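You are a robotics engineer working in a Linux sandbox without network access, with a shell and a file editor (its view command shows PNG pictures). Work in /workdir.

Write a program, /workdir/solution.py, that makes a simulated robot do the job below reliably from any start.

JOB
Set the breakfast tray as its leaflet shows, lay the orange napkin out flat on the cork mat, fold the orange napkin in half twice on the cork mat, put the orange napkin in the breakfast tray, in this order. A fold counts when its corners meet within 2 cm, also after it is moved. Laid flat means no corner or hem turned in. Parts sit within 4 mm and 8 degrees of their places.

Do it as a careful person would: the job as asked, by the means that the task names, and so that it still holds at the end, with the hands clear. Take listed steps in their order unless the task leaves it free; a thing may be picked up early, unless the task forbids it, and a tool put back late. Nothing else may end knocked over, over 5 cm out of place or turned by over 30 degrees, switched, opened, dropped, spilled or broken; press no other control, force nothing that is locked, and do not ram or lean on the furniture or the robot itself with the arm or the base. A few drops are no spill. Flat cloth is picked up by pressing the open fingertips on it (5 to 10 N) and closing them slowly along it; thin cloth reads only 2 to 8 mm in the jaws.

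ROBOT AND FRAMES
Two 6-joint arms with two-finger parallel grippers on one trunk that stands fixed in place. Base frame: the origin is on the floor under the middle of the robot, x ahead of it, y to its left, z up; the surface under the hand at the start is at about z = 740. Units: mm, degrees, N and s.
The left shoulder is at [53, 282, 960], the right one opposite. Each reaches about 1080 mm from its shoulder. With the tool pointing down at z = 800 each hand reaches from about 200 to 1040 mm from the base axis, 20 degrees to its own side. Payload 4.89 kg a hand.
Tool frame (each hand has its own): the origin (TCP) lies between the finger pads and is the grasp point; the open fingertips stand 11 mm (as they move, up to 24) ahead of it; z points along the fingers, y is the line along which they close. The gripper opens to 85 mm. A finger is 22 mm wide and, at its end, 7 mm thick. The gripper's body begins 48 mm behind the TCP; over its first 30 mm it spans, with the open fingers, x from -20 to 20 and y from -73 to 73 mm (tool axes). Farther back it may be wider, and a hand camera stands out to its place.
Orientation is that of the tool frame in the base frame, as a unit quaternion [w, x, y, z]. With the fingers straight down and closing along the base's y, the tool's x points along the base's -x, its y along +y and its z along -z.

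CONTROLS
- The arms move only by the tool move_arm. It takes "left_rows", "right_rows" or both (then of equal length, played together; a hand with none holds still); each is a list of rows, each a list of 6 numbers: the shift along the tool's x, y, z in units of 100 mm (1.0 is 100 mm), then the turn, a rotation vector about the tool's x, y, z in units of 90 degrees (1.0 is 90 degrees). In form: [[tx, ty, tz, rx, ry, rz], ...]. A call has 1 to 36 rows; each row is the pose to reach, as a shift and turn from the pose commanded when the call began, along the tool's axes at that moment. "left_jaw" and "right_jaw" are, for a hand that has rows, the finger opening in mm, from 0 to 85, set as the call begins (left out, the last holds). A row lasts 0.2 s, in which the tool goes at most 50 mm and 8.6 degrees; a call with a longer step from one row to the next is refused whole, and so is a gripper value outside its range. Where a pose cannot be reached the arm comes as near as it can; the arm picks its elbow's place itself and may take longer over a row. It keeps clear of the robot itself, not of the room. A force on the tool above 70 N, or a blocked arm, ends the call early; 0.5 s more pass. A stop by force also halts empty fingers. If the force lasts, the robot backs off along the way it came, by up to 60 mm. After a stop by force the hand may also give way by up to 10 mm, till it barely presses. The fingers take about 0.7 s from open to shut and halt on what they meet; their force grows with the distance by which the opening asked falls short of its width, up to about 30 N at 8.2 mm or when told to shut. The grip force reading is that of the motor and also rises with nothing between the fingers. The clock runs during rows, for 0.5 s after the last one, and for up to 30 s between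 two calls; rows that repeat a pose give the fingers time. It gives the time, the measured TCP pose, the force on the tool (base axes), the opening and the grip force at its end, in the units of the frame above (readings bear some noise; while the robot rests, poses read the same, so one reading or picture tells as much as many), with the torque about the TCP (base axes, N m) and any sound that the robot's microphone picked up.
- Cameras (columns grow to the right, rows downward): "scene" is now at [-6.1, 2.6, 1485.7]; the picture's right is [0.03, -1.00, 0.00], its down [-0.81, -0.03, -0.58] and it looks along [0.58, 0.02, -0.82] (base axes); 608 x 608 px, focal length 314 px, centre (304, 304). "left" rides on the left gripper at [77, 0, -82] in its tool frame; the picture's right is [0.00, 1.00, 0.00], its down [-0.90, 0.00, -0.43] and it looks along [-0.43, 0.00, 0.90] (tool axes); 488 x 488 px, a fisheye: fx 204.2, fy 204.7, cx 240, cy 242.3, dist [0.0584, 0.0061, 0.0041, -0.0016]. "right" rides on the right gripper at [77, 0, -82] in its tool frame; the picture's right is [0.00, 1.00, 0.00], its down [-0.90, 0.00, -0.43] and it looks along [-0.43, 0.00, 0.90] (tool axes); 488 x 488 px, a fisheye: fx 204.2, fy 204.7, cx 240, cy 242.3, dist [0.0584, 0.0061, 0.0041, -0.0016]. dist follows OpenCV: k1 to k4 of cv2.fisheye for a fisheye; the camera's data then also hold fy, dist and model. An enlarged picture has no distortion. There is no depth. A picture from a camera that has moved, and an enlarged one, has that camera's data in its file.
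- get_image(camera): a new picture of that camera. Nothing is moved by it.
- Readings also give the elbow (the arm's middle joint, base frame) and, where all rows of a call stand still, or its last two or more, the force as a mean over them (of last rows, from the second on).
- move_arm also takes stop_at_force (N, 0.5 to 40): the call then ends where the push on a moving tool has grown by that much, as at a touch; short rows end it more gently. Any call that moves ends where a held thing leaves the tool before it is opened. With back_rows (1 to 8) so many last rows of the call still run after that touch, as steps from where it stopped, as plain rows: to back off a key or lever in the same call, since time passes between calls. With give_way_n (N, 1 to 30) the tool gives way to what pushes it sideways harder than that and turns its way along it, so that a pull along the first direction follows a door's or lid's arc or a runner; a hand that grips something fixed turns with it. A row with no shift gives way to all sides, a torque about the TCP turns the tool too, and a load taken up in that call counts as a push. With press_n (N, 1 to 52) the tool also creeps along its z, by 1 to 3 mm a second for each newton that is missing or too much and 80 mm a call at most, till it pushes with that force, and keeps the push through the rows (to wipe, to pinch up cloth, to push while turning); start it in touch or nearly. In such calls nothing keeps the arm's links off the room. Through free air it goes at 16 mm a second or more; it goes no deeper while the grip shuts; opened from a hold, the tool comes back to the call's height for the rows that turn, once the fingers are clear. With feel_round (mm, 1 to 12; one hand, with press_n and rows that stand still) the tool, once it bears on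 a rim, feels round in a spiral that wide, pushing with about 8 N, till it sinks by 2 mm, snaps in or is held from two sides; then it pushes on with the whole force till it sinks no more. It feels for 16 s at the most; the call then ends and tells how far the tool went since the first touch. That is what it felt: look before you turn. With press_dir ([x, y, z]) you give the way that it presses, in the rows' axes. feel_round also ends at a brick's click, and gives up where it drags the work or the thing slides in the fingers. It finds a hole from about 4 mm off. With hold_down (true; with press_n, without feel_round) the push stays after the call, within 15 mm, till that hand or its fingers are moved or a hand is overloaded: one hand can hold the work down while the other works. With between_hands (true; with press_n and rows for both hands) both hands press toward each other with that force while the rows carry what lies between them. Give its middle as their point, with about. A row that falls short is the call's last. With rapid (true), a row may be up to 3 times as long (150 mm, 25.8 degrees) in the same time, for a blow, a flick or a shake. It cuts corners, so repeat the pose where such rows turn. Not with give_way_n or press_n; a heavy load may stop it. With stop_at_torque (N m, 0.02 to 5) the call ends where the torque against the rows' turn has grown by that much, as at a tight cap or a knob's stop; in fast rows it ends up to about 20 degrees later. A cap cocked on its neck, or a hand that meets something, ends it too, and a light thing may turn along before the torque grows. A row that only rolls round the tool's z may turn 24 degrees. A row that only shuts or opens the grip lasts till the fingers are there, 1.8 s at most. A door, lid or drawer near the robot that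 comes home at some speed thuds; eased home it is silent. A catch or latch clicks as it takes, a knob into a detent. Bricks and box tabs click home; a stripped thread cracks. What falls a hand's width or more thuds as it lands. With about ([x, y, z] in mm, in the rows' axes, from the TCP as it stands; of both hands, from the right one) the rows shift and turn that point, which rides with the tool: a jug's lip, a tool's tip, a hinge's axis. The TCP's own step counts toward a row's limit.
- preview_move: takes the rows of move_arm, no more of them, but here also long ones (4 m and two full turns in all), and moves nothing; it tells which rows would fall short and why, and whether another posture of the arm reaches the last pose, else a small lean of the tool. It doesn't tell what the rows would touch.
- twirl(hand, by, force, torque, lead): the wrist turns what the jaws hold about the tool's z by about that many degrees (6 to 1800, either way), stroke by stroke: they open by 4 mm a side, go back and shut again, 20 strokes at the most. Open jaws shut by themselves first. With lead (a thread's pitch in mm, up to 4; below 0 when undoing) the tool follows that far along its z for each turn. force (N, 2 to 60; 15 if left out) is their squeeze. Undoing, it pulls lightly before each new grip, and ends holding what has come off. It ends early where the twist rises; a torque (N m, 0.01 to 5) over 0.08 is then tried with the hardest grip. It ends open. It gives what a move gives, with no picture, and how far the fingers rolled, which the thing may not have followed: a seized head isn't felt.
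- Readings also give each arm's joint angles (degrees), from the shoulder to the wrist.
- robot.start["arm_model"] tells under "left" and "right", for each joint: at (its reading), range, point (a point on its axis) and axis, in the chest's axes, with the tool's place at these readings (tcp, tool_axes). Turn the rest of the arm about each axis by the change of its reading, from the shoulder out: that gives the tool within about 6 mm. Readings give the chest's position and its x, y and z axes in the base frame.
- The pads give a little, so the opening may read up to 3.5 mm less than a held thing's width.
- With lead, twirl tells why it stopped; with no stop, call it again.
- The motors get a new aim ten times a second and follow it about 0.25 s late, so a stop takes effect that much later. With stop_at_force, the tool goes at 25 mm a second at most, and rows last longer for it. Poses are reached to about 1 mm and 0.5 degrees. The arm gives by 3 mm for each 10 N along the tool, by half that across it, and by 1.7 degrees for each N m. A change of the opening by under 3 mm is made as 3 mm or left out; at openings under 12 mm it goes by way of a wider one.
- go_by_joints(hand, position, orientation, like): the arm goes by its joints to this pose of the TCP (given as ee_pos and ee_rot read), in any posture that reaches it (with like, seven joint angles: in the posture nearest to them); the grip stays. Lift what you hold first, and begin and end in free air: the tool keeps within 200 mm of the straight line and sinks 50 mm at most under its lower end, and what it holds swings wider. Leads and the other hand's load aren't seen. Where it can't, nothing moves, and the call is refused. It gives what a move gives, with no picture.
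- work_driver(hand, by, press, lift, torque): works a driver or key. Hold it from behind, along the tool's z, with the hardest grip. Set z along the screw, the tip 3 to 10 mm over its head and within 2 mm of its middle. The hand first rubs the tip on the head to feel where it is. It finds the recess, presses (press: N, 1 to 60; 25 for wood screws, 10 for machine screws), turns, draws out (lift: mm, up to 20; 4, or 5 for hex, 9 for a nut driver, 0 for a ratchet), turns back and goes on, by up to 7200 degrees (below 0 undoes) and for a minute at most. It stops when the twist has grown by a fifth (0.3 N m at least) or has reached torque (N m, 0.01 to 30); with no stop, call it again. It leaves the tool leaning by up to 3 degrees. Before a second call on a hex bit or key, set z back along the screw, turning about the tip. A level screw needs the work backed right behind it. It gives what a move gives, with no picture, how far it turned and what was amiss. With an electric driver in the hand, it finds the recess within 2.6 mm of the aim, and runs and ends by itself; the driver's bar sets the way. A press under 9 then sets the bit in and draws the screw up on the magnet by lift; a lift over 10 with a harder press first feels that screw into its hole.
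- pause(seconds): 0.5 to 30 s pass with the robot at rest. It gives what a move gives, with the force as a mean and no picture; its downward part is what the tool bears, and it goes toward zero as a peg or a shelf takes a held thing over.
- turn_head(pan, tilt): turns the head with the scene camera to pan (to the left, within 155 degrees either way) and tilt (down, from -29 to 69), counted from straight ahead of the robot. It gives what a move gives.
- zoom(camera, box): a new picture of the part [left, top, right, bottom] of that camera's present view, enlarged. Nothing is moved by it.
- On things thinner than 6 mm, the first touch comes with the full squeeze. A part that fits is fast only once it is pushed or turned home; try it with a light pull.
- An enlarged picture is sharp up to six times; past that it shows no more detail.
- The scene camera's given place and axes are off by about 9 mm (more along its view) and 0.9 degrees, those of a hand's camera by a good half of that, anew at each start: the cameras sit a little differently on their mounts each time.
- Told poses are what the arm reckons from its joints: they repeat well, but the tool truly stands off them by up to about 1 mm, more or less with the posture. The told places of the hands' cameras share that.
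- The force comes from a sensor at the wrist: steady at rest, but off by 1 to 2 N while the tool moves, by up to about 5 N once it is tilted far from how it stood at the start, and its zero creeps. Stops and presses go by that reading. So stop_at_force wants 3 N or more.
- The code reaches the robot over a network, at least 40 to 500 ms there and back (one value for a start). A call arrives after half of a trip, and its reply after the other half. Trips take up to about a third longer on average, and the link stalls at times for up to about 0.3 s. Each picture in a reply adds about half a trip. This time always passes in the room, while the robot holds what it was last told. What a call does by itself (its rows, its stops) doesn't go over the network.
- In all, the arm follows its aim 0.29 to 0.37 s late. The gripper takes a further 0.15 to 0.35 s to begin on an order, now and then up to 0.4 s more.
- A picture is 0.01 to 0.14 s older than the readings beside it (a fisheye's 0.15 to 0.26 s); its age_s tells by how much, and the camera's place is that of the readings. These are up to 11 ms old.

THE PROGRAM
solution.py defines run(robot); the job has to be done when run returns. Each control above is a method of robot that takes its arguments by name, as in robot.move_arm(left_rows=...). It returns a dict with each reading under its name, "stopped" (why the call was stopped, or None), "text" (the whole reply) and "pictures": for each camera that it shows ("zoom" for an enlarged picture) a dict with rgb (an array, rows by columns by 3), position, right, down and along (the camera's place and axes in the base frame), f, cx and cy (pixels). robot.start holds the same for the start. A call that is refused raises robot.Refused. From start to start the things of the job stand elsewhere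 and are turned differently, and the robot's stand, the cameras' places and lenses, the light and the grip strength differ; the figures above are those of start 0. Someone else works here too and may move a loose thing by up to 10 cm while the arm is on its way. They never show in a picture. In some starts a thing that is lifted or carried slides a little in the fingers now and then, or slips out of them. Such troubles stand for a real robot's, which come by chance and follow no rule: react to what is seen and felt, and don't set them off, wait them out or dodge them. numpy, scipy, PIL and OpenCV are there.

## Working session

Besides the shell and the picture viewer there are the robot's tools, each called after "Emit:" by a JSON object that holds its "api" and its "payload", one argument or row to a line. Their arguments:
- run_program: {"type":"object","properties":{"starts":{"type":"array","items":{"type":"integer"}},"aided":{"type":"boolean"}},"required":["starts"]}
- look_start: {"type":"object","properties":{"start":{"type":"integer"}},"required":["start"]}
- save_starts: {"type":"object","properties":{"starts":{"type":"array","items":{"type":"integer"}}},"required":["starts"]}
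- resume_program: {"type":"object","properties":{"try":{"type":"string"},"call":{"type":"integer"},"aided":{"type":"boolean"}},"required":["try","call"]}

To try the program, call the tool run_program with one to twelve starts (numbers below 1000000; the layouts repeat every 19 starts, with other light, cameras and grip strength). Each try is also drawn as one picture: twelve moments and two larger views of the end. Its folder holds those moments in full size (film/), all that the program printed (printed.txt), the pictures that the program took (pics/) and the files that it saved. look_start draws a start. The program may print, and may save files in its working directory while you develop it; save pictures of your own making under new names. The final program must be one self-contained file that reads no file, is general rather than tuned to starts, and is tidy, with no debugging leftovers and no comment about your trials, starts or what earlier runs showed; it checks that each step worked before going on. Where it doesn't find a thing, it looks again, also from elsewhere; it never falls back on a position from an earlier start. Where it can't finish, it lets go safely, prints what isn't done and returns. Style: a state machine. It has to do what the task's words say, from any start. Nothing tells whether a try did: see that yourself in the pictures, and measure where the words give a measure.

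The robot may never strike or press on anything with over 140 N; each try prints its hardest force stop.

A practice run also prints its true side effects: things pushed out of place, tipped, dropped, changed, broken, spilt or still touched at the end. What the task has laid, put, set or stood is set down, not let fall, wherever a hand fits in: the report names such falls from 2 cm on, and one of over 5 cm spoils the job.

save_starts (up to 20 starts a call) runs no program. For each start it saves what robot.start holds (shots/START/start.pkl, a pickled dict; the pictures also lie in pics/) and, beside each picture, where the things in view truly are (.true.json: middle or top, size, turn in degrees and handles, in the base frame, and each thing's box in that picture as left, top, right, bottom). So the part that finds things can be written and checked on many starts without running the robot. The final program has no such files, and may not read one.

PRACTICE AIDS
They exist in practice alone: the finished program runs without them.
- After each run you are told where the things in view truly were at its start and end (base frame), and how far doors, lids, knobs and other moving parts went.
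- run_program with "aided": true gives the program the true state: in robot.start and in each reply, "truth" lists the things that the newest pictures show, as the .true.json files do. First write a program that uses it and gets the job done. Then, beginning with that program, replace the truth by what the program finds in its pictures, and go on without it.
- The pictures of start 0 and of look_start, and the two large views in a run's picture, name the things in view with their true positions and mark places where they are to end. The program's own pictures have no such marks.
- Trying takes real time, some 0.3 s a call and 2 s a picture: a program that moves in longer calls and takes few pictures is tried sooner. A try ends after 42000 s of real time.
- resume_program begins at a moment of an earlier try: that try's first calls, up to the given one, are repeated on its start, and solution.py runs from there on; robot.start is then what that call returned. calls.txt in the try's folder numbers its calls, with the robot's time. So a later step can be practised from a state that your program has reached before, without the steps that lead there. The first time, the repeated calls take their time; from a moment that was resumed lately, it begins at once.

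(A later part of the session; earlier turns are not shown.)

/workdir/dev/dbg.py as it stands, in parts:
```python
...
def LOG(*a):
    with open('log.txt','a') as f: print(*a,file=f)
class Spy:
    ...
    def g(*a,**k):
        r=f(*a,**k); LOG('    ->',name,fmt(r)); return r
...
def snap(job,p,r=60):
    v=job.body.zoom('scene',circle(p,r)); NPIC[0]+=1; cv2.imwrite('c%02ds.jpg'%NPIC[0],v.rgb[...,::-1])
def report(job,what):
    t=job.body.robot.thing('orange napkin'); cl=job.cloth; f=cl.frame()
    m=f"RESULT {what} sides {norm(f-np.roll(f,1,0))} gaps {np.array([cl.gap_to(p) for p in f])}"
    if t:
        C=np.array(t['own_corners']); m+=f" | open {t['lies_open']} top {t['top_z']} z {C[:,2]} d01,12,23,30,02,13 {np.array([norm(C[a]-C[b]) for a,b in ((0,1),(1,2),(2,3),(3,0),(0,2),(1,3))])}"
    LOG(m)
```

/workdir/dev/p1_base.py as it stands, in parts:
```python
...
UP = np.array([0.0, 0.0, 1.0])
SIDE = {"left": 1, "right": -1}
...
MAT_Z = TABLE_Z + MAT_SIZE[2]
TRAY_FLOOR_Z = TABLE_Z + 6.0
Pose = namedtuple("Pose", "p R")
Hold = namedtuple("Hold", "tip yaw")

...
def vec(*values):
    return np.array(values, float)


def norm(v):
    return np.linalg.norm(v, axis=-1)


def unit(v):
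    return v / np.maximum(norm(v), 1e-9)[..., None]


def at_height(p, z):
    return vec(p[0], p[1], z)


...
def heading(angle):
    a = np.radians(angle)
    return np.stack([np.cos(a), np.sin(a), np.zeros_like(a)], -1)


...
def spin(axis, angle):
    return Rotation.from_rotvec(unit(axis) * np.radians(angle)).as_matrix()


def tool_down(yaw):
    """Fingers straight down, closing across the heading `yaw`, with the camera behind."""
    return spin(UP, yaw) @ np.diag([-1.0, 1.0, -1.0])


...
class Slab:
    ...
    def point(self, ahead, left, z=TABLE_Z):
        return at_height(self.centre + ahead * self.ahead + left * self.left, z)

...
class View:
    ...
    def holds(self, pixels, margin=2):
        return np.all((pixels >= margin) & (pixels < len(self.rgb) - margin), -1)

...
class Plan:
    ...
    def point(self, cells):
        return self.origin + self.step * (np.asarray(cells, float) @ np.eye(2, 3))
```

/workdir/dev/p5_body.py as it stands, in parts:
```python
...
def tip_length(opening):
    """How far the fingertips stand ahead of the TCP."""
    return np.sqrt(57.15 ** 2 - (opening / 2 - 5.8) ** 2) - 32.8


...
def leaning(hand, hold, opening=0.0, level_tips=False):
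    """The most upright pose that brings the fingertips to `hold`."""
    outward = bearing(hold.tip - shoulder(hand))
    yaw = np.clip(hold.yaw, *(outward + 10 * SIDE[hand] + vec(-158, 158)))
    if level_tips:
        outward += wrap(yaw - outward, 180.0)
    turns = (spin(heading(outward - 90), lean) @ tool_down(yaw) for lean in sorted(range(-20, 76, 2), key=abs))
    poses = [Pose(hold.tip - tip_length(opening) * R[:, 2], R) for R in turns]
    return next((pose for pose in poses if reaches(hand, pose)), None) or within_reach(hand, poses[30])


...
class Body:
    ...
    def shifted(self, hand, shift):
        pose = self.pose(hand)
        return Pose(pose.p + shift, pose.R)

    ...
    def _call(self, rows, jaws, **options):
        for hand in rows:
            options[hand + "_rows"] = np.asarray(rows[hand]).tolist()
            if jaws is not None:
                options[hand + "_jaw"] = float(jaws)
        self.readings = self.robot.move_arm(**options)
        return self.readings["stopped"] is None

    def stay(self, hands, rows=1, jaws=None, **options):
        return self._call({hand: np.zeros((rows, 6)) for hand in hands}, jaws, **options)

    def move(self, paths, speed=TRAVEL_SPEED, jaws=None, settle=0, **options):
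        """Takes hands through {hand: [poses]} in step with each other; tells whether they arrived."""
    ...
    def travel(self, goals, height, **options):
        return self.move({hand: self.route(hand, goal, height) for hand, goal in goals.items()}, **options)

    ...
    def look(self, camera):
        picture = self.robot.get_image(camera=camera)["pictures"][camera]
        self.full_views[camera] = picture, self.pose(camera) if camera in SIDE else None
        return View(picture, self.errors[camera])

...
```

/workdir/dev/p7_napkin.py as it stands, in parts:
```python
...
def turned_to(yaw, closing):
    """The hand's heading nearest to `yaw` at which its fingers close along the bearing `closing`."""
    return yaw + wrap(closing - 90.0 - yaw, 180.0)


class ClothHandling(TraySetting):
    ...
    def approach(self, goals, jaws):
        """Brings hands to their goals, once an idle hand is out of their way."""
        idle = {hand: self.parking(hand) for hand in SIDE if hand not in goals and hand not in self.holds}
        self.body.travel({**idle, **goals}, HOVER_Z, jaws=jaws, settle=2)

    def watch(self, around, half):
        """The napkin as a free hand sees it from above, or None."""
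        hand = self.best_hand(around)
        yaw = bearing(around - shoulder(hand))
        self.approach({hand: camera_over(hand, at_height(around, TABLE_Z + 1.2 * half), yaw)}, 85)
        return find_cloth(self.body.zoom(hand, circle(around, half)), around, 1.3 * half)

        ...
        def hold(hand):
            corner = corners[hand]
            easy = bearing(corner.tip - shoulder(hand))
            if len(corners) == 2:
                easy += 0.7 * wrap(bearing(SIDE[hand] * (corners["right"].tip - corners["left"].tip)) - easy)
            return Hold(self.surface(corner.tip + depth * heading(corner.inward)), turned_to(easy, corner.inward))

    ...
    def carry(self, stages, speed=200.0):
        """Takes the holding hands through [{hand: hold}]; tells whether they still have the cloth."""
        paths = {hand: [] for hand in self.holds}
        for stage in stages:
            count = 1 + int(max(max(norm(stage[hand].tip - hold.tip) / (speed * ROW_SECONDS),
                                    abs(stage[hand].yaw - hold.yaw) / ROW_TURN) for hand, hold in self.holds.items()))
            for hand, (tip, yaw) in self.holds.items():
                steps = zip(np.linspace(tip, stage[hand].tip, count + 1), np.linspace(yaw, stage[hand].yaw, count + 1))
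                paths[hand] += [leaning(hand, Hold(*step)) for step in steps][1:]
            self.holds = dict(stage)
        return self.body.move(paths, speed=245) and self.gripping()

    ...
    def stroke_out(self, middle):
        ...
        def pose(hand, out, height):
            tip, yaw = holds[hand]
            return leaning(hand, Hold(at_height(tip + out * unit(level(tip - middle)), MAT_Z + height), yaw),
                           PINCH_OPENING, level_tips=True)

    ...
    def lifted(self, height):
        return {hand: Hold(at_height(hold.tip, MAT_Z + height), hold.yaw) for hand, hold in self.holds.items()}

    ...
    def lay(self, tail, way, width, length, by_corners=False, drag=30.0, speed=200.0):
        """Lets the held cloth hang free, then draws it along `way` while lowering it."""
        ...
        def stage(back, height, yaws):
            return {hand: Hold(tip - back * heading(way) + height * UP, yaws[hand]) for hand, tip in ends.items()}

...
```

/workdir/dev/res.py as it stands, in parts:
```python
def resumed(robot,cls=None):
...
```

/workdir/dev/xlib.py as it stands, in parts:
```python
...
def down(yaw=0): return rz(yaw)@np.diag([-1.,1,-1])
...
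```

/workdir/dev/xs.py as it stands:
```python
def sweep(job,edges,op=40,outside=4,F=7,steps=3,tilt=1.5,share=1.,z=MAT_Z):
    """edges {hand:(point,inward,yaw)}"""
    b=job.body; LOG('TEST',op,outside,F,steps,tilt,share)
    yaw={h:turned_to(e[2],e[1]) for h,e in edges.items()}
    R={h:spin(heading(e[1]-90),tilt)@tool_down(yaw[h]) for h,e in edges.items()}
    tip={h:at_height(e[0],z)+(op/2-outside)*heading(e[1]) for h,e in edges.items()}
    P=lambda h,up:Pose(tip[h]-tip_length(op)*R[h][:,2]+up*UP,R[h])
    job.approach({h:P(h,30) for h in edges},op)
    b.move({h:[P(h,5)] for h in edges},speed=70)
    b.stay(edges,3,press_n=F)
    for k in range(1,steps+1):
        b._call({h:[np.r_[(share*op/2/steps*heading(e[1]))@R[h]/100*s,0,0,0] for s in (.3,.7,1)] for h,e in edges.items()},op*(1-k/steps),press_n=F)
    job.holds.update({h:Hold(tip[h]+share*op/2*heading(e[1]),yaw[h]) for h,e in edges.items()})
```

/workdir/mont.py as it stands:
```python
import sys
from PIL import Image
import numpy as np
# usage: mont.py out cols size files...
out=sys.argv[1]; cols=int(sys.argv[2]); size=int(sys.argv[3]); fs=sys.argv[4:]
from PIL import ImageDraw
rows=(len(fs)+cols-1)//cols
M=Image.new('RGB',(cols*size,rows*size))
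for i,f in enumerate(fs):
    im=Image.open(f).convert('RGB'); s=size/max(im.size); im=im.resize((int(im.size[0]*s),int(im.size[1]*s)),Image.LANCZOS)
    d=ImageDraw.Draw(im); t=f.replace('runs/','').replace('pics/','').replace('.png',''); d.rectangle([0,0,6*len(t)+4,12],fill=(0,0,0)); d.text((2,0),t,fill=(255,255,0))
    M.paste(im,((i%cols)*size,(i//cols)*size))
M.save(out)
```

Emit:
{"api": "resume_program", "payload": {
  "try": "runs/013_start0",
  "call": 75,
  "aided": true
}}

```text
start 0: the program ran to its end; ended at 217 s after 20 calls; force stops 0; side effects: none; picture: runs/016_start0/film.png
truly, at the start (base frame, mm): egg cup middle [620.0, -327.0, 763.0], turned -99.0 degrees; boiled egg middle [646.0, -480.0, 767.0], turned 27.0 degrees; salt pot middle [620.0, -168.0, 768.0], turned 9.0 degrees; pepper pot middle [616.0, -104.0, 768.0], turned 99.0 degrees; little jam jar middle [578.0, -243.0, 762.0], turned 9.0 degrees; orange napkin middle [728.0, 420.0, 760.0], its own corners [[690.0, 433.0, 743.0], [741.0, 335.0, 743.0], [768.0, 535.0, 752.0], [696.0, 510.0, 740.0]], 22% lying open; cork mat top [763.0, 125.0, 743.0], turned -90.0 degrees; breakfast tray top [788.0, -220.0, 746.0], turned -90.0 degrees; egg ring middle [606.0, -402.0, 746.0], turned -90.0 degrees; breakfast tray middle [788.0, -260.0, 752.0], turned -90.0 degrees
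truly, at the end (base frame, mm): egg cup middle [620.0, -327.0, 763.0], turned -99.0 degrees; boiled egg middle [646.0, -480.0, 767.0], turned 27.0 degrees; salt pot middle [620.0, -168.0, 768.0], turned 9.0 degrees; pepper pot middle [616.0, -104.0, 768.0], turned 99.0 degrees; little jam jar middle [578.0, -243.0, 762.0], turned 9.0 degrees; orange napkin middle [801.0, 166.0, 746.0], its own corners [[791.0, 249.0, 762.0], [795.0, 262.0, 744.0], [794.0, 266.0, 747.0], [789.0, 257.0, 763.0]], 27% lying open; cork mat top [763.0, 125.0, 743.0], turned -90.0 degrees; breakfast tray top [788.0, -220.0, 746.0], turned -90.0 degrees; breakfast tray leaflet middle [1066.0, -170.0, 873.0], turned -90.0 degrees; egg ring middle [606.0, -402.0, 746.0], turned -90.0 degrees
```

```bash
cd /workdir; cut -c1-200 runs/016_start0/log.txt | sed 's/F\[[^]]*\]//g; s/move_arm//'; python3 mont.py pics/m.png 4 400 runs/016_start0/c0*.jpg
```

```text
  [1 0s r3] get_image camera=left PIC1
     nap [[592, 49, 744], [794, 259, 745], [794, 264, 751], [586, 57, 745]] 0.5 757.0
TEST 40 4 7 3 1.5 1.0
  [2 184.9s r16]  l_rows=22 l_jaw=40.0 r_rows=22 r_jaw=40.0 | l [616.4, 55.4, 886.2] o40.3 g0.0  | r [676.7, -53.2, 892.3] o40.3 g0.1 
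  [3 187.0s r20]  l_rows=6 r_rows=6 | l [607.8, 55.8, 795.7] o40.3 g0.0  | r [688.1, -29.0, 795.1] o40.3 g0.1 
  [4 188.2s r26]  l_rows=2 r_rows=2 | l [607.7, 55.3, 770.6] o40.3 g0.0  | r [688.1, -28.8, 770.5] o40.3 g0.1 
     nap [[592, 49, 744], [794, 259, 745], [794, 264, 751], [586, 57, 744]] 0.51 757.0
  [5 189.7s r42]  press_n=7 l_rows=3 r_rows=3 | l [608.2, 55.4, 766.2] o41.2 g1.1  | r [688.4, -28.7, 766.4] o40.7 g0.8 
     nap [[592, 49, 744], [794, 259, 745], [794, 263, 750], [586, 57, 744]] 0.51 756.0
  [6 191.2s r60]  press_n=7 l_rows=3 l_jaw=26.7 r_rows=3 r_jaw=26.7 | l [613.1, 59.6, 767.9] o24.8 g0.8  | r [693.0, -24.3, 767.7] o27.3 g0.5 
     nap [[601, 59, 744], [794, 258, 745], [793, 263, 750], [594, 64, 747]] 0.5 758.0
  [7 193.4s r89]  press_n=7 l_rows=3 l_jaw=13.3 r_rows=3 r_jaw=13.3 | l [618.4, 64.4, 768.4] o14.1 g0.1  | r [697.9, -19.0, 768.5] o12.8 g2.7 
     nap [[610, 67, 744], [793, 258, 745], [792, 262, 750], [604, 73, 746]] 0.47 760.0
  [8 195.4s r119]  press_n=7 l_rows=3 l_jaw=0.0 r_rows=3 r_jaw=0.0 | l [622.6, 68.2, 768.7] o5.2 g7.5  | r [702.0, -14.5, 768.4] o11.1 g29.7 
     nap [[616, 73, 744], [793, 258, 745], [792, 262, 750], [610, 79, 746]] 0.46 760.0
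  [9 196.7s r138]  l_rows=2 r_rows=2 | l [634.5, 84.4, 793.2] o4.4 g5.6  | r [716.0, -1.7, 793.4] o11.1 g29.3 
     nap [[628, 89, 768], [793, 258, 745], [792, 262, 750], [622, 95, 771]] 0.43 784.0
  [10 196.7s r143] get_image camera=scene PIC2
  [11 196.7s r150] zoom camera=scene PIC3
  [12 200.9s r204]  l_rows=12 r_rows=12 | l [746.3, 195.0, 826.9] o4.4 g5.8  | r [829.2, 109.3, 827.3] o11.1 g29.5 
     nap [[740, 200, 802], [793, 258, 745], [792, 262, 751], [734, 206, 804]] 0.29 818.0
  [13 200.9s r209] zoom camera=scene PIC4
  [14 203.6s r251]  l_rows=7 r_rows=7 | l [777.9, 227.4, 774.1] o4.8 g6.7  | r [859.1, 137.7, 773.2] o11.1 g30.0 
     nap [[771, 232, 749], [793, 258, 745], [792, 262, 751], [765, 238, 752]] 0.27 765.0
  [15 203.6s r259] zoom camera=scene PIC5
  [16 205.7s r284]  l_rows=1 l_jaw=40.0 r_rows=1 r_jaw=40.0 | l [777.8, 227.2, 773.1] o39.7 g0.1  | r [859.1, 137.0, 773.4] o40.3 g0.1 
     nap [[780, 231, 759], [793, 258, 744], [793, 262, 750], [777, 240, 764]] 0.27 767.0
  [17 209.0s r318]  l_rows=12 r_rows=12 | l [812.2, 262.9, 825.5] o39.7 g0.1  | r [891.2, 170.8, 830.8] o39.9 g0.1 
     nap [[791, 249, 762], [795, 262, 744], [794, 266, 747], [789, 257, 763]] 0.27 763.0
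  [18 214.9s r336]  r_rows=25 r_jaw=85.0 l_rows=25 l_jaw=85.0 | l [868.3, 139.6, 918.4] o85.3 g0.0  | r [475.6, -551.8, 1109.9] o85.3 g0.0 
  [19 216.8s r341]  r_rows=5 l_rows=5 | l [869.8, 134.2, 919.3] o85.3 g0.0  | r [458.1, -583.4, 1119.9] o85.3 g0.1 
  [20 216.8s r343] zoom camera=left PIC6
    -> cloth 4 area 0.262 [([808.0, 60.0], 87), ([696.0, 160.0], 88), ([796.0, 266.0], 88), ([906.0, 167.0], 89)]
RESULT x sides [148.  151.5 148.9 149.4] gaps [1.4 3.6 0.7 1.6] | open 0.27 top 763.0 z [762. 744. 747. 763.] d01,12,23,30,02,13 [22.6  5.1 19.   8.3 22.9 20.5]
```

View /workdir/pics/m.png

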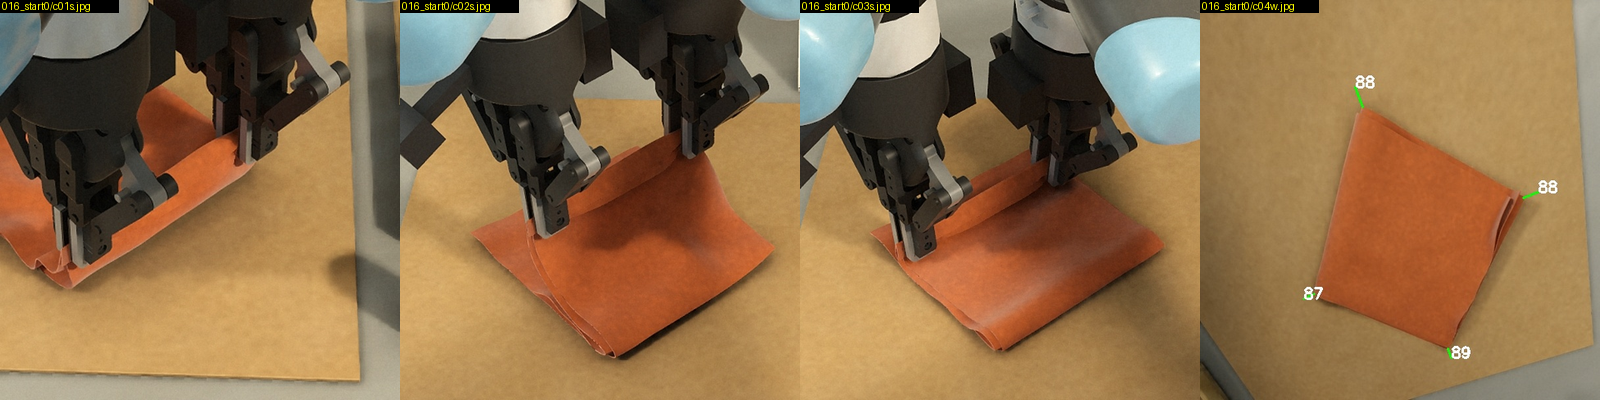

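```bash
cd /workdir
cat > dev/e7.py <<'E'
def run(robot):
    spy,job=resumed(robot); b=job.body
    b.look('left')
    way=45.; C=vec(793,260,MAT_Z)+12*heading(-45)
    P=lambda out,z:leaning('left',Hold(at_height(C+out*heading(way),MAT_Z+z),-45))
    b.travel({'left':P(-45,30)},800,jaws=0); snap(job,C,50)
    b.move({'left':[P(-45,6),P(-14,5)]},speed=40)
    b.stay(['left'],8,press_n=15)
    b.move({'left':[b.shifted('left',40*UP)]},speed=60); snap(job,C,50)
    sweep(job,{'right':(vec(752,110,0),47.,-43)},op=44,outside=4)
    job.carry([job.lifted(50)],100); snap(job,job.holds['right'].tip-20*UP+30*heading(45),100)
    h=job.holds['right']; job.carry([{'right':Hold(at_height(h.tip+60*heading(45),MAT_Z+150),h.yaw)}],100)
    snap(job,job.holds['right'].tip-50*UP,100)
    way=-90.; length=112; end=job.tray.point(0,40-40,TRAY_FLOOR_Z)
    job.carry([{"right": Hold(end - back * heading(way) + height * UP, 0.)} for back, height in ((length + 25, length + 45),) * 3 + ((length + 20, length + 5), (length - 20, length - 25), (10, 25), (0, 7))],100)
    snap(job,end-50*heading(way),120)
    b.stay(['right'],jaws=44); job.holds={}
    P=lambda out,z:leaning('right',Hold(end+out*heading(way)+z*UP,0),44)
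    b.move({'right':[P(0,8),P(50,8),P(50,60)]},speed=50)
    job.cloth=job.watch(job.tray.point(0,40,TRAY_FLOOR_Z),150); report(job,'x')
E
./rs 016_start0 "xs.py e7.py"; tail -1 runs/016_start0/calls.txt
```

```text
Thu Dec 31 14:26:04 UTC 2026
95 217.1 s zoom
```

Emit:
{"api": "resume_program", "payload": {
  "try": "runs/016_start0",
  "call": 95,
  "aided": true
}}

```text
start 0: the program ran to its end; ended at 263 s after 25 calls; force stops 0; side effects: none; picture: runs/017_start0/film.png
truly, at the start (base frame, mm): egg cup middle [620.0, -327.0, 763.0], turned -99.0 degrees; boiled egg middle [646.0, -480.0, 767.0], turned 27.0 degrees; salt pot middle [620.0, -168.0, 768.0], turned 9.0 degrees; pepper pot middle [616.0, -104.0, 768.0], turned 99.0 degrees; little jam jar middle [578.0, -243.0, 762.0], turned 9.0 degrees; orange napkin middle [728.0, 420.0, 760.0], its own corners [[690.0, 433.0, 743.0], [741.0, 335.0, 743.0], [768.0, 535.0, 752.0], [696.0, 510.0, 740.0]], 22% lying open; cork mat top [763.0, 125.0, 743.0], turned -90.0 degrees; breakfast tray top [788.0, -220.0, 746.0], turned -90.0 degrees; egg ring middle [606.0, -402.0, 746.0], turned -90.0 degrees; breakfast tray middle [788.0, -260.0, 752.0], turned -90.0 degrees
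truly, at the end (base frame, mm): egg cup middle [620.0, -327.0, 763.0], turned -99.0 degrees; boiled egg middle [646.0, -480.0, 767.0], turned 27.0 degrees; salt pot middle [620.0, -168.0, 768.0], turned 9.0 degrees; pepper pot middle [616.0, -104.0, 768.0], turned 99.0 degrees; little jam jar middle [578.0, -243.0, 762.0], turned 9.0 degrees; orange napkin middle [788.0, -238.0, 752.0], its own corners [[719.0, -203.0, 763.0], [727.0, -160.0, 747.0], [703.0, -171.0, 748.0], [727.0, -173.0, 765.0]], 27% lying open; cork mat top [763.0, 125.0, 743.0], turned -90.0 degrees; breakfast tray top [788.0, -220.0, 746.0], turned -90.0 degrees; breakfast tray middle [788.0, -260.0, 752.0], turned -90.0 degrees; breakfast tray leaflet middle [1066.0, -170.0, 873.0], turned -90.0 degrees; egg ring middle [606.0, -402.0, 746.0], turned -90.0 degrees; rack post middle [643.0, 870.0, 872.0], turned -90.0 degrees
```

```bash
cd /workdir; cat > lg <<'E'
#!/bin/bash
cut -c1-220 runs/$1/log.txt | sed 's/F\[[^]]*\]//g; s/move_arm//; s/_rows//g; s/\.[0-9]\([],]\)/\1/g; s/, /,/g; s/ r[0-9]*\]/]/; s/  */ /g' | grep -v 'camera='
E
chmod +x lg; ./lg 017_start0; python3 mont.py pics/m.png 3 400 runs/017_start0/c0*.jpg
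```

```text
 nap [[791,249,762],[795,262,744],[794,266,747],[789,257,763]] 0.27 763.0
 [2 220.7s] l=6 l_jaw=0.0 | l [769,219,796] o0.0 g24.3 
 [5 223.6s] l=7 | l [791,241,772] o0.0 g23.3 
 nap [[796,257,756],[795,262,744],[794,266,745],[793,263,757]] 0.27 759.0
 [6 226.1s] press_n=15 l=8 | l [792,241,769] o0.0 g23.7 
 nap [[798,257,752],[795,262,743],[794,266,744],[794,264,753]] 0.27 758.0
 [7 227.7s] l=4 | l [792,241,801] o0.0 g23.5 
 nap [[791,250,761],[795,262,744],[794,266,746],[790,258,762]] 0.27 762.0
TEST 44 4 7 3 1.5 1.0
 [9 233.8s] l=24 l_jaw=44.0 r=24 r_jaw=44.0 | l [459,581,1118] o44.3 g0.1 | r [763,123,795] o44.3 g0.0 
 [10 235.0s] r=2 | r [763,122,769] o44.3 g0.1 
 [11 236.5s] press_n=7 r=3 | r [764,122,766] o44.7 g0.6 
 [12 238.9s] press_n=7 r=3 r_jaw=29.3 | r [770,128,768] o27.9 g1.2 
 nap [[788,249,761],[794,262,744],[793,265,746],[788,257,762]] 0.24 762.0
 [13 240.4s] press_n=7 r=3 r_jaw=14.7 | r [774,133,769] o14.7 g2.0 
 nap [[788,249,761],[794,262,744],[793,265,746],[788,257,761]] 0.23 769.0
 [14 241.8s] press_n=7 r=3 r_jaw=0.0 | r [779,137,769] o4.0 g19.1 
 nap [[786,248,760],[794,262,744],[795,267,747],[790,259,762]] 0.22 774.0
 [15 243.3s] r=3 | r [779,140,812] o3.1 g29.5 
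 nap [[776,238,757],[787,255,744],[786,259,745],[783,252,761]] 0.2 817.0
 nap [[776,238,757],[787,255,744],[786,259,745],[784,252,761]] 0.2 817.0
 [17 245.8s] r=6 | r [816,177,916] o3.1 g30.1 
 nap [[787,241,823],[777,214,763],[756,219,791],[794,247,784]] 0.11 919.0
 nap [[785,240,823],[775,209,763],[754,213,791],[793,246,784]] 0.11 919.0
 [19 253.6s] r=32 | r [786,-261,777] o3.1 g30.0 
 nap [[722,-172,764],[725,-148,747],[701,-159,748],[726,-146,764]] 0.22 780.0
 [21 256.3s] r=1 r_jaw=44.0 | r [786,-261,777] o44.1 g0.0 
 nap [[720,-164,764],[725,-146,747],[701,-156,748],[726,-143,763]] 0.24 778.0
 [22 259.8s] r=13 | r [787,-311,828] o44.3 g0.1 
 nap [[719,-203,763],[727,-160,747],[703,-171,748],[727,-173,765]] 0.27 775.0
 [23 262.4s] l=9 l_jaw=85.0 r=9 r_jaw=85.0 | l [459,579,1119] o85.3 g0.0 | r [861,-200,920] o85.3 g0.0 
 -> cloth 6 area 0.281 [([725,-319],96),([703,-172],109),([858,-155],77),([861,-313],87)]
RESULT x sides [150.4 162.4 156.6 153] gaps [ 6.1 12.6 0.2 4] | open 0.27 top 775.0 z [763. 747. 748. 765.] d01,12,23,30,02,13 [46.6 26.4 29.5 31.1 38.8 22]
```

View /workdir/pics/m.png

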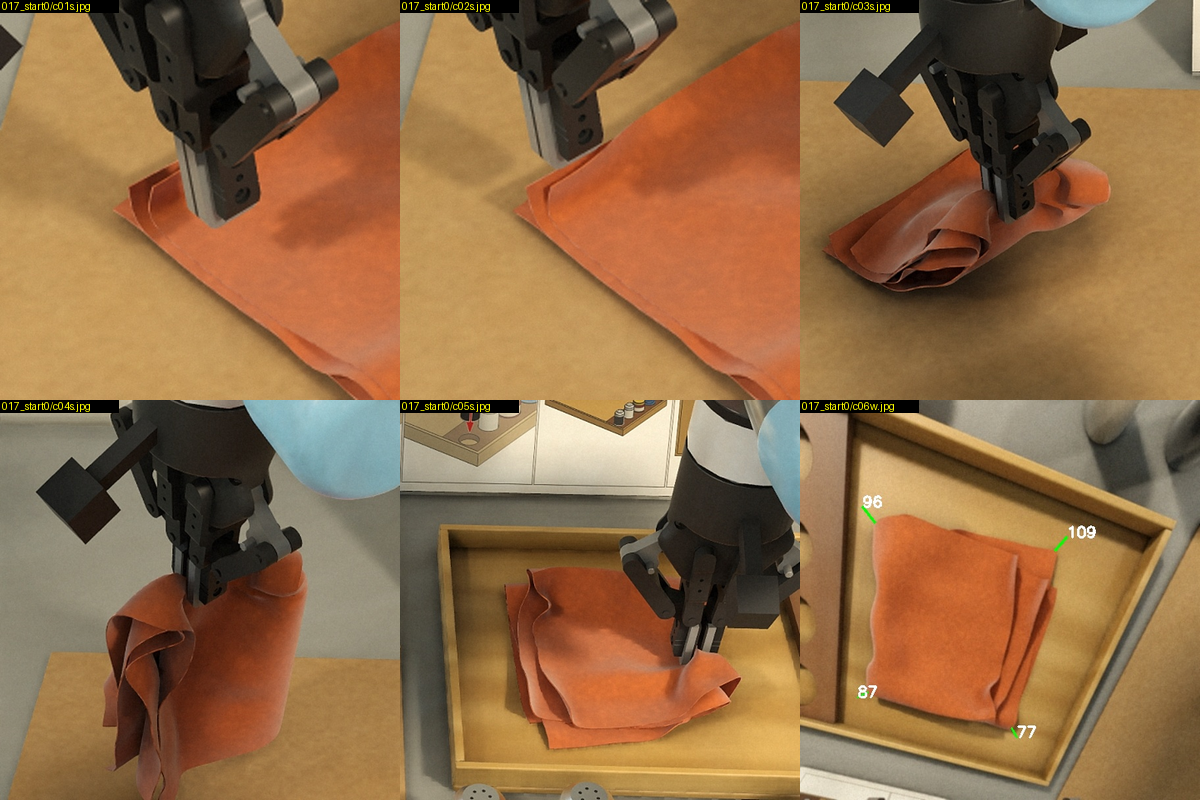

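```bash
cd /workdir
python3 - <<'E'
import re
s=open('dev/p1_base.py').read()
s=s.replace('Hold = namedtuple("Hold", "tip yaw")','Hold = namedtuple("Hold", "tip yaw splay", defaults=[0.0])')
open('dev/p1_base.py','w').write(s)
s=open('dev/p5_body.py').read()
s=s.replace('''    turns = (spin(heading(outward - 90), lean) @ tool_down(yaw) for lean''','''    upright = spin(heading(yaw - 90), hold.splay) @ tool_down(yaw)
    turns = (spin(heading(outward - 90), lean) @ upright for lean''')
open('dev/p5_body.py','w').write(s)
s=open('dev/p7_napkin.py').read()
s=s.replace('''            for hand, (tip, yaw) in self.holds.items():
                steps = zip(np.linspace(tip, stage[hand].tip, count + 1), np.linspace(yaw, stage[hand].yaw, count + 1))
''','''            for hand, hold in self.holds.items():
                steps = zip(*(np.linspace(a, b, count + 1) for a, b in zip(hold, stage[hand])))
''')
s=s.replace("tip, yaw = holds[hand]","tip, yaw, _ = holds[hand]")
s=s.replace("Hold(at_height(hold.tip, MAT_Z + height), hold.yaw) for","hold._replace(tip=at_height(hold.tip, MAT_Z + height)) for")
s=s.replace("height * UP, yaws[hand]) for hand, tip in ends.items()}","height * UP, yaws[hand], self.holds[hand].splay)\n                    for hand, tip in ends.items()}")
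open('dev/p7_napkin.py','w').write(s)
E
cat > dev/xs.py <<'E'
G=namedtuple('G','centre inward yaw share splay',defaults=[1.,0.])
def sweep(job,gs,op=40,F=7,steps=3,tilt=1.5,z=MAT_Z):
    b=job.body; LOG('TEST',op,F,steps,tilt)
    yaw={h:turned_to(g.yaw,g.inward) for h,g in gs.items()}
    R={h:spin(heading(g.inward-90),tilt*g.share)@spin(heading(yaw[h]-90),g.splay)@tool_down(yaw[h]) for h,g in gs.items()}
    tip={h:at_height(g.centre,z) for h,g in gs.items()}
    P=lambda h,up:Pose(tip[h]-tip_length(op)*R[h][:,2]+(up+11*abs(R[h][2,0]))*UP,R[h])
    job.approach({h:P(h,30) for h in gs},op)
    b.move({h:[P(h,5)] for h in gs},speed=70)
    b.stay(gs,3,press_n=F)
    for k in range(1,steps+1):
        b._call({h:[np.r_[(g.share*op/2/steps*heading(g.inward))@R[h]/100*s,0,0,0] for s in (.3,.7,1)] for h,g in gs.items()},op*(1-k/steps),press_n=F)
    job.holds.update({h:Hold(tip[h]+g.share*op/2*heading(g.inward),yaw[h],g.splay) for h,g in gs.items()})
E
cat > dev/e7.py <<'E'
def run(robot):
    spy,job=resumed(robot); b=job.body
    b.look('left')
    M,O=vec(690,159,MAT_Z),vec(793,57,MAT_Z); a=unit(O-M)
    sweep(job,{'left':G(M+15*a,-45,45),'right':G(O-7*a,45,135,0,15)},op=38)
    w=norm(job.holds['left'].tip-job.holds['right'].tip); way=-135.
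    mid=(M+O)/2+12*a
    job.carry([job.lifted(60)],100); job.carry([job.lifted(145)],100); snap(job,mid+70*UP,110)
    job.lifted=lambda h:dict(job.holds)
    job.lay(mid-73*heading(way),way,w,130,drag=50,speed=120); snap(job,mid,120)
    b.stay(SIDE,jaws=38); job.holds={}
    b.move({h:[b.shifted(h,60*UP)] for h in SIDE},speed=80)
    job.cloth=job.watch(mid,150); report(job,'x')
E
./rs 013_start0 "xs.py e7.py"
```

```text
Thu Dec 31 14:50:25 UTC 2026
```

Emit:
{"api": "resume_program", "payload": {
  "try": "runs/013_start0",
  "call": 75,
  "aided": true
}}

```text
start 0: the program ran to its end; ended at 221 s after 21 calls; force stops 0; side effects: none; picture: runs/018_start0/film.png
truly, at the start (base frame, mm): egg cup middle [620.0, -327.0, 763.0], turned -99.0 degrees; boiled egg middle [646.0, -480.0, 767.0], turned 27.0 degrees; salt pot middle [620.0, -168.0, 768.0], turned 9.0 degrees; pepper pot middle [616.0, -104.0, 768.0], turned 99.0 degrees; little jam jar middle [578.0, -243.0, 762.0], turned 9.0 degrees; orange napkin middle [728.0, 420.0, 760.0], its own corners [[690.0, 433.0, 743.0], [741.0, 335.0, 743.0], [768.0, 535.0, 752.0], [696.0, 510.0, 740.0]], 22% lying open; cork mat top [763.0, 125.0, 743.0], turned -90.0 degrees; breakfast tray top [788.0, -220.0, 746.0], turned -90.0 degrees; egg ring middle [606.0, -402.0, 746.0], turned -90.0 degrees; breakfast tray middle [788.0, -260.0, 752.0], turned -90.0 degrees
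truly, at the end (base frame, mm): egg cup middle [620.0, -327.0, 763.0], turned -99.0 degrees; boiled egg middle [646.0, -480.0, 767.0], turned 27.0 degrees; salt pot middle [620.0, -168.0, 768.0], turned 9.0 degrees; pepper pot middle [616.0, -104.0, 768.0], turned 99.0 degrees; little jam jar middle [578.0, -243.0, 762.0], turned 9.0 degrees; orange napkin middle [759.0, 100.0, 756.0], its own corners [[769.0, 141.0, 744.0], [822.0, 163.0, 745.0], [728.0, 204.0, 744.0], [682.0, 168.0, 747.0]], 27% lying open; cork mat top [763.0, 125.0, 743.0], turned -90.0 degrees; breakfast tray top [788.0, -220.0, 746.0], turned -90.0 degrees; breakfast tray leaflet middle [1066.0, -170.0, 873.0], turned -90.0 degrees; breakfast tray middle [788.0, -260.0, 752.0], turned -90.0 degrees; egg ring middle [606.0, -402.0, 746.0], turned -90.0 degrees
```

```bash
cd /workdir; ./lg 018_start0; python3 mont.py pics/m.png 3 400 runs/018_start0/c0*.jpg
```

```text
 nap [[592,49,744],[794,259,745],[794,264,751],[586,57,745]] 0.5 757.0
TEST 38 7 3 1.5
 [2 185.4s] l=23 l_jaw=38.0 r=23 r_jaw=38.0 | l [704,145,885] o38.4 g0.0 | r [777,31,891] o38.4 g0.1 
 [3 187.5s] l=6 r=6 | l [700,148,796] o38.4 g0.0 | r [793,57,797] o38.4 g0.1 
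 [4 188.8s] l=2 r=2 | l [700,149,770] o38.4 g0.0 | r [792,57,772] o38.4 g0.1 
 [5 191.2s] press_n=7 l=3 r=3 | l [700,148,766] o38.4 g0.4 | r [790,59,768] o38.4 g0.1 
 nap [[592,49,744],[794,259,745],[794,263,751],[586,57,744]] 0.51 755.0
 [6 193.3s] press_n=7 l=3 l_jaw=25.3 r=3 r_jaw=25.3 | l [705,144,767] o25.6 g1.3 | r [791,59,769] o25.2 g0.5 
 nap [[593,58,744],[793,257,745],[789,260,749],[591,69,744]] 0.49 762.0
 [7 195.4s] press_n=7 l=3 l_jaw=12.7 r=3 r_jaw=12.7 | l [709,140,768] o12.4 g0.4 | r [790,59,769] o12.4 g1.4 
 nap [[601,78,744],[783,243,745],[781,249,746],[604,89,744]] 0.44 774.0
 [8 196.8s] press_n=7 l=3 l_jaw=0.0 r=3 r_jaw=0.0 | l [713,136,768] o4.4 g5.0 | r [790,59,769] o4.0 g3.6 
 nap [[603,78,744],[785,242,745],[781,246,748],[605,87,744]] 0.43 774.0
 [9 199.1s] l=4 r=4 | l [713,133,822] o2.1 g29.8 | r [791,57,821] o2.1 g29.7 
 nap [[612,78,744],[786,238,745],[777,237,773],[617,93,745]] 0.39 826.0
 [10 201.1s] l=5 r=5 | l [713,134,912] o2.1 g29.6 | r [792,57,911] o2.1 g30.3 
 nap [[694,94,744],[782,145,744],[781,163,813],[682,153,797]] 0.14 913.0
 nap [[694,94,744],[782,145,744],[779,179,813],[681,154,798]] 0.14 913.0
 nap [[694,94,744],[782,145,744],[780,173,813],[681,153,797]] 0.14 913.0
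 [13 202.9s] l=1 r=1 | l [714,135,911] o2.1 g29.8 | r [792,57,911] o2.1 g29.9 
 nap [[694,94,744],[782,145,744],[779,173,810],[682,154,797]] 0.14 912.0
 [14 207.3s] l=17 r=17 | l [684,106,792] o2.1 g29.4 | r [761,28,791] o2.1 g29.8 
 nap [[766,141,744],[810,168,745],[771,181,764],[689,177,747]] 0.25 793.0
 [15 208.8s] l=3 r=3 | l [673,96,772] o2.1 g29.8 | r [751,18,771] o2.1 g29.7 
 nap [[769,141,744],[821,161,746],[733,203,754],[685,172,747]] 0.27 784.0
 nap [[769,141,744],[821,161,746],[732,204,751],[685,172,747]] 0.27 784.0
 [17 210.8s] l=1 l_jaw=38.0 r=1 r_jaw=38.0 | l [672,97,772] o38.0 g0.0 | r [751,18,771] o38.0 g0.1 
 nap [[769,141,744],[822,163,745],[728,204,744],[682,167,747]] 0.27 781.0
 [18 212.5s] l=4 r=4 | l [672,97,831] o38.0 g0.1 | r [751,18,830] o38.0 g0.1 
 nap [[769,141,744],[822,163,745],[728,204,744],[682,168,747]] 0.27 781.0
 [19 218.3s] r=24 r_jaw=85.0 l=24 l_jaw=85.0 | l [812,68,918] o84.8 g0.0 | r [470,-557,1105] o84.8 g0.1 
 [20 220.2s] r=5 l=5 | l [820,67,919] o84.8 g0.1 | r [457,-582,1119] o84.8 g0.1 
 -> cloth 3 area 0.289 [([647,75],74),([682,167],148),([730,202],90),([875,81],72),([748,13],115)]
RESULT x sides [122.8 147.3 214. 175. ] gaps [ 4.3 11. 28.4 0] | open 0.27 top 781.0 z [744. 745. 744. 747.] d01,12,23,30,02,13 [ 57.4 102.6 58.5 91.1 75.2 140]
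```

View /workdir/pics/m.png

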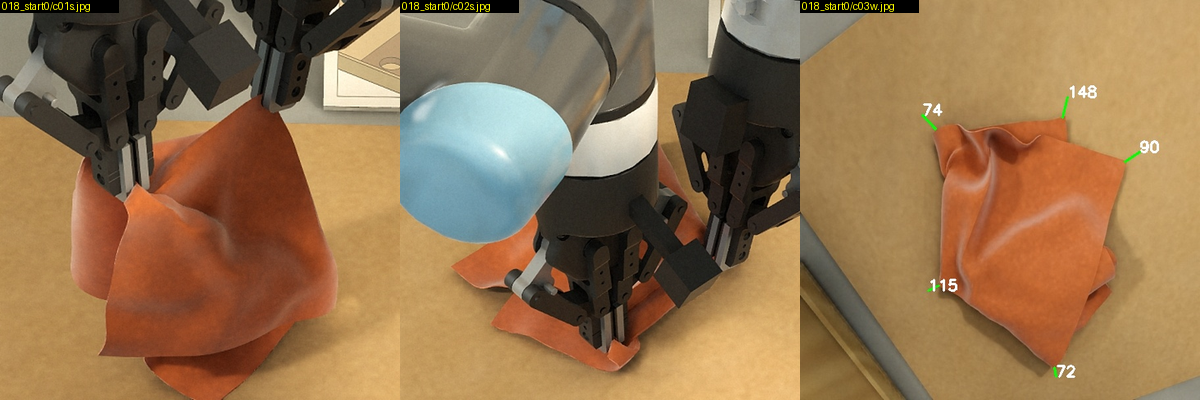

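```bash
cd /workdir
cat > dev/e7.py <<'E'
def run(robot):
    spy,job=resumed(robot); b=job.body
    b.look('left')
    way=45.; C=vec(793,260,MAT_Z)+6*heading(-45)
    P=lambda out,z:leaning('left',Hold(at_height(C+out*heading(way),MAT_Z+z),-45))
    b.travel({'left':P(-45,30)},800,jaws=0)
    b.move({'left':[P(-45,6),P(-2,5)]},speed=40)
    b.stay(['left'],25,press_n=10)
    b.move({'left':[b.shifted('left',40*UP)]},speed=60,settle=3)
    O=vec(808,60,0)
    sweep(job,{'right':G(O+20*heading(93),93.,0)},op=48)
    job.carry([job.lifted(20)],100)
    h=job.holds['right']; S=lambda x,y,z:[{'right':Hold(vec(x,y,MAT_Z+z),h.yaw)}]
    job.carry(S(800,40,45)+S(790,-120,45),80); snap(job,vec(790,-70,760),120)
    job.carry(S(788,-220,40)+S(788,-281,12),80); snap(job,vec(790,-220,760),120)
    b.stay(['right'],jaws=48); job.holds={}
    b.move({'right':[b.shifted('right',60*UP)]},speed=80)
    job.cloth=job.watch(job.tray.point(0,40,TRAY_FLOOR_Z),150); report(job,'x')
E
./rs 016_start0 "xs.py e7.py"
```

```text
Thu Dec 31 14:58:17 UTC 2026
```

Emit:
{"api": "resume_program", "payload": {
  "try": "runs/016_start0",
  "call": 95,
  "aided": true
}}

```text
start 0: the program ran to its end; ended at 261 s after 22 calls; force stops 0; side effects: none; picture: runs/019_start0/film.png
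truly, at the start (base frame, mm): egg cup middle [620.0, -327.0, 763.0], turned -99.0 degrees; boiled egg middle [646.0, -480.0, 767.0], turned 27.0 degrees; salt pot middle [620.0, -168.0, 768.0], turned 9.0 degrees; pepper pot middle [616.0, -104.0, 768.0], turned 99.0 degrees; little jam jar middle [578.0, -243.0, 762.0], turned 9.0 degrees; orange napkin middle [728.0, 420.0, 760.0], its own corners [[690.0, 433.0, 743.0], [741.0, 335.0, 743.0], [768.0, 535.0, 752.0], [696.0, 510.0, 740.0]], 22% lying open; cork mat top [763.0, 125.0, 743.0], turned -90.0 degrees; breakfast tray top [788.0, -220.0, 746.0], turned -90.0 degrees; egg ring middle [606.0, -402.0, 746.0], turned -90.0 degrees; breakfast tray middle [788.0, -260.0, 752.0], turned -90.0 degrees
truly, at the end (base frame, mm): egg cup middle [620.0, -327.0, 763.0], turned -99.0 degrees; boiled egg middle [646.0, -480.0, 767.0], turned 27.0 degrees; salt pot middle [620.0, -168.0, 768.0], turned 9.0 degrees; pepper pot middle [616.0, -104.0, 768.0], turned 99.0 degrees; little jam jar middle [578.0, -243.0, 762.0], turned 9.0 degrees; orange napkin middle [792.0, -206.0, 749.0], its own corners [[793.0, -119.0, 762.0], [798.0, -105.0, 748.0], [798.0, -106.0, 750.0], [795.0, -111.0, 762.0]], 26% lying open; cork mat top [763.0, 125.0, 743.0], turned -90.0 degrees; breakfast tray top [788.0, -220.0, 746.0], turned -90.0 degrees; breakfast tray middle [788.0, -260.0, 752.0], turned -90.0 degrees; breakfast tray leaflet middle [1066.0, -170.0, 873.0], turned -90.0 degrees; egg ring middle [606.0, -402.0, 746.0], turned -90.0 degrees; rack post middle [643.0, 870.0, 872.0], turned -90.0 degrees
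```

```bash
cd /workdir; ./lg 019_start0; python3 mont.py pics/m.png 3 400 runs/019_start0/c0*.jpg
```

```text
 nap [[791,249,762],[795,262,744],[794,266,747],[789,257,763]] 0.27 763.0
 [2 220.6s] l=6 l_jaw=0.0 | l [765,224,796] o0.0 g24.0 
 [3 223.3s] l=9 | l [795,253,771] o0.0 g23.6 
 nap [[800,260,747],[795,262,744],[794,266,745],[796,266,746]] 0.27 758.0
 [4 229.1s] press_n=10 l=25 | l [795,254,769] o0.0 g23.9 
 nap [[801,260,745],[795,262,743],[794,266,744],[797,266,744]] 0.27 758.0
 [5 231.4s] l=7 | l [795,254,804] o0.0 g23.5 
 nap [[795,256,759],[795,262,744],[794,266,745],[793,262,758]] 0.27 759.0
TEST 48 7 3 1.5
 [6 237.0s] l=24 l_jaw=48.0 r=24 r_jaw=48.0 | l [457,577,1118] o48.1 g0.0 | r [808,78,794] o48.3 g0.1 
 [7 238.3s] r=2 | r [807,79,769] o48.3 g0.1 
 [8 239.7s] press_n=7 r=3 | r [807,80,765] o48.7 g1.7 
 [9 241.2s] press_n=7 r=3 r_jaw=32.0 | r [807,88,767] o32.3 g1.0 
 nap [[795,255,759],[795,262,744],[794,266,745],[793,262,759]] 0.26 759.0
 [10 243.5s] press_n=7 r=3 r_jaw=16.0 | r [806,95,768] o16.4 g0.3 
 nap [[794,253,759],[795,262,744],[794,266,745],[793,262,759]] 0.25 759.0
 [11 245.0s] press_n=7 r=3 r_jaw=0.0 | r [806,103,769] o2.3 g29.7 
 [12 246.3s] r=2 | r [805,104,782] o2.3 g29.9 
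 nap [[795,258,759],[795,264,744],[795,267,745],[793,264,758]] 0.24 767.0
 [13 250.3s] r=16 | r [790,-119,812] o2.3 g30.1 
 nap [[800,33,759],[802,42,744],[802,45,745],[800,41,759]] 0.24 797.0
 nap [[800,34,759],[802,42,744],[802,45,745],[800,41,759]] 0.24 797.0
 [16 254.4s] r=12 | r [788,-280,778] o2.3 g30.2 
 nap [[793,-119,762],[798,-105,748],[798,-107,750],[795,-112,762]] 0.25 764.0
 [18 256.5s] r=1 r_jaw=48.0 | r [788,-280,778] o48.7 g0.0 
 nap [[793,-119,762],[798,-105,748],[798,-106,750],[795,-111,762]] 0.26 762.0
 [19 258.1s] r=4 | r [788,-280,838] o48.7 g0.1 
 [20 260.6s] l=8 l_jaw=85.0 r=8 r_jaw=85.0 | l [459,579,1120] o84.8 g0.0 | r [862,-201,919] o85.3 g0.0 
 -> cloth 3 area 0.258 [([785,-308],101),([688,-204],87),([797,-105],89),([895,-216],87)]
RESULT x sides [147.4 146.1 150. 150. ] gaps [3.9 1.8 2.5 2] | open 0.26 top 762.0 z [762. 748. 750. 762.] d01,12,23,30,02,13 [20.4 2.2 13.3 8.2 18.4 15]
```

View /workdir/pics/m.png

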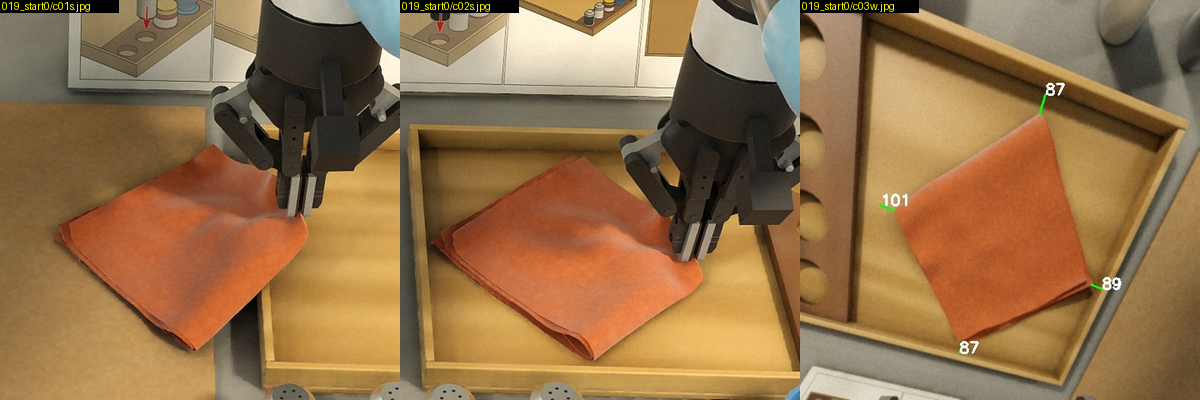

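```bash
cd /workdir
cat > dev/e7.py <<'E'
def run(robot):
    spy,job=resumed(robot); b=job.body
    b.look('left')
    C,E,C2,E2=vec(588,54,MAT_Z),vec(686,-49,MAT_Z),vec(794,262,MAT_Z),vec(899,157,MAT_Z)
    way=45.; a=unit(C-E)
    sweep(job,{'right':G(C-68*a+16*heading(way),way,-45)})
    s0=job.holds['right'].tip; s1=C2-68*a-36*heading(way)
    st=lambda s,z:{'right':Hold(s0+s*(s1-s0)+z*UP,-45.)}
    job.carry([st(.08,30)],100); snap(job,(C+E)/2+30*heading(way)+20*UP,100)
    job.carry([st(.35,95),st(.6,100),st(.8,60)],100); snap(job,(C2+E2)/2-60*heading(way),130)
    job.carry([st(.95,25),st(1,8),st(1,8)],80); snap(job,(C2+E2)/2-60*heading(way),130)
    job.holds={}
    b.stay(['right'],jaws=50)
    b.move({'right':[b.shifted('right',60*UP)]},speed=80); snap(job,(C2+E2)/2-60*heading(way),110)
    job.cloth=job.watch((C2+E2)/2-70*heading(way),150); report(job,'x')
E
./rs 013_start0 "xs.py e7.py"
```

```text
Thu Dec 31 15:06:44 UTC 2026
```

Emit:
{"api": "resume_program", "payload": {
  "try": "runs/013_start0",
  "call": 75,
  "aided": true
}}

```text
start 0: the program ran to its end; ended at 213 s after 19 calls; force stops 0; side effects: none; picture: runs/020_start0/film.png
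truly, at the start (base frame, mm): egg cup middle [620.0, -327.0, 763.0], turned -99.0 degrees; boiled egg middle [646.0, -480.0, 767.0], turned 27.0 degrees; salt pot middle [620.0, -168.0, 768.0], turned 9.0 degrees; pepper pot middle [616.0, -104.0, 768.0], turned 99.0 degrees; little jam jar middle [578.0, -243.0, 762.0], turned 9.0 degrees; orange napkin middle [728.0, 420.0, 760.0], its own corners [[690.0, 433.0, 743.0], [741.0, 335.0, 743.0], [768.0, 535.0, 752.0], [696.0, 510.0, 740.0]], 22% lying open; cork mat top [763.0, 125.0, 743.0], turned -90.0 degrees; breakfast tray top [788.0, -220.0, 746.0], turned -90.0 degrees; egg ring middle [606.0, -402.0, 746.0], turned -90.0 degrees; breakfast tray middle [788.0, -260.0, 752.0], turned -90.0 degrees
truly, at the end (base frame, mm): egg cup middle [620.0, -327.0, 763.0], turned -99.0 degrees; boiled egg middle [646.0, -480.0, 767.0], turned 27.0 degrees; salt pot middle [620.0, -168.0, 768.0], turned 9.0 degrees; pepper pot middle [616.0, -104.0, 768.0], turned 99.0 degrees; little jam jar middle [578.0, -243.0, 762.0], turned 9.0 degrees; orange napkin middle [794.0, 164.0, 747.0], its own corners [[801.0, 249.0, 759.0], [794.0, 259.0, 744.0], [794.0, 263.0, 748.0], [796.0, 266.0, 756.0]], 27% lying open; cork mat top [763.0, 125.0, 743.0], turned -90.0 degrees; breakfast tray top [788.0, -220.0, 746.0], turned -90.0 degrees; breakfast tray leaflet middle [1066.0, -170.0, 873.0], turned -90.0 degrees; egg ring middle [606.0, -402.0, 746.0], turned -90.0 degrees
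```

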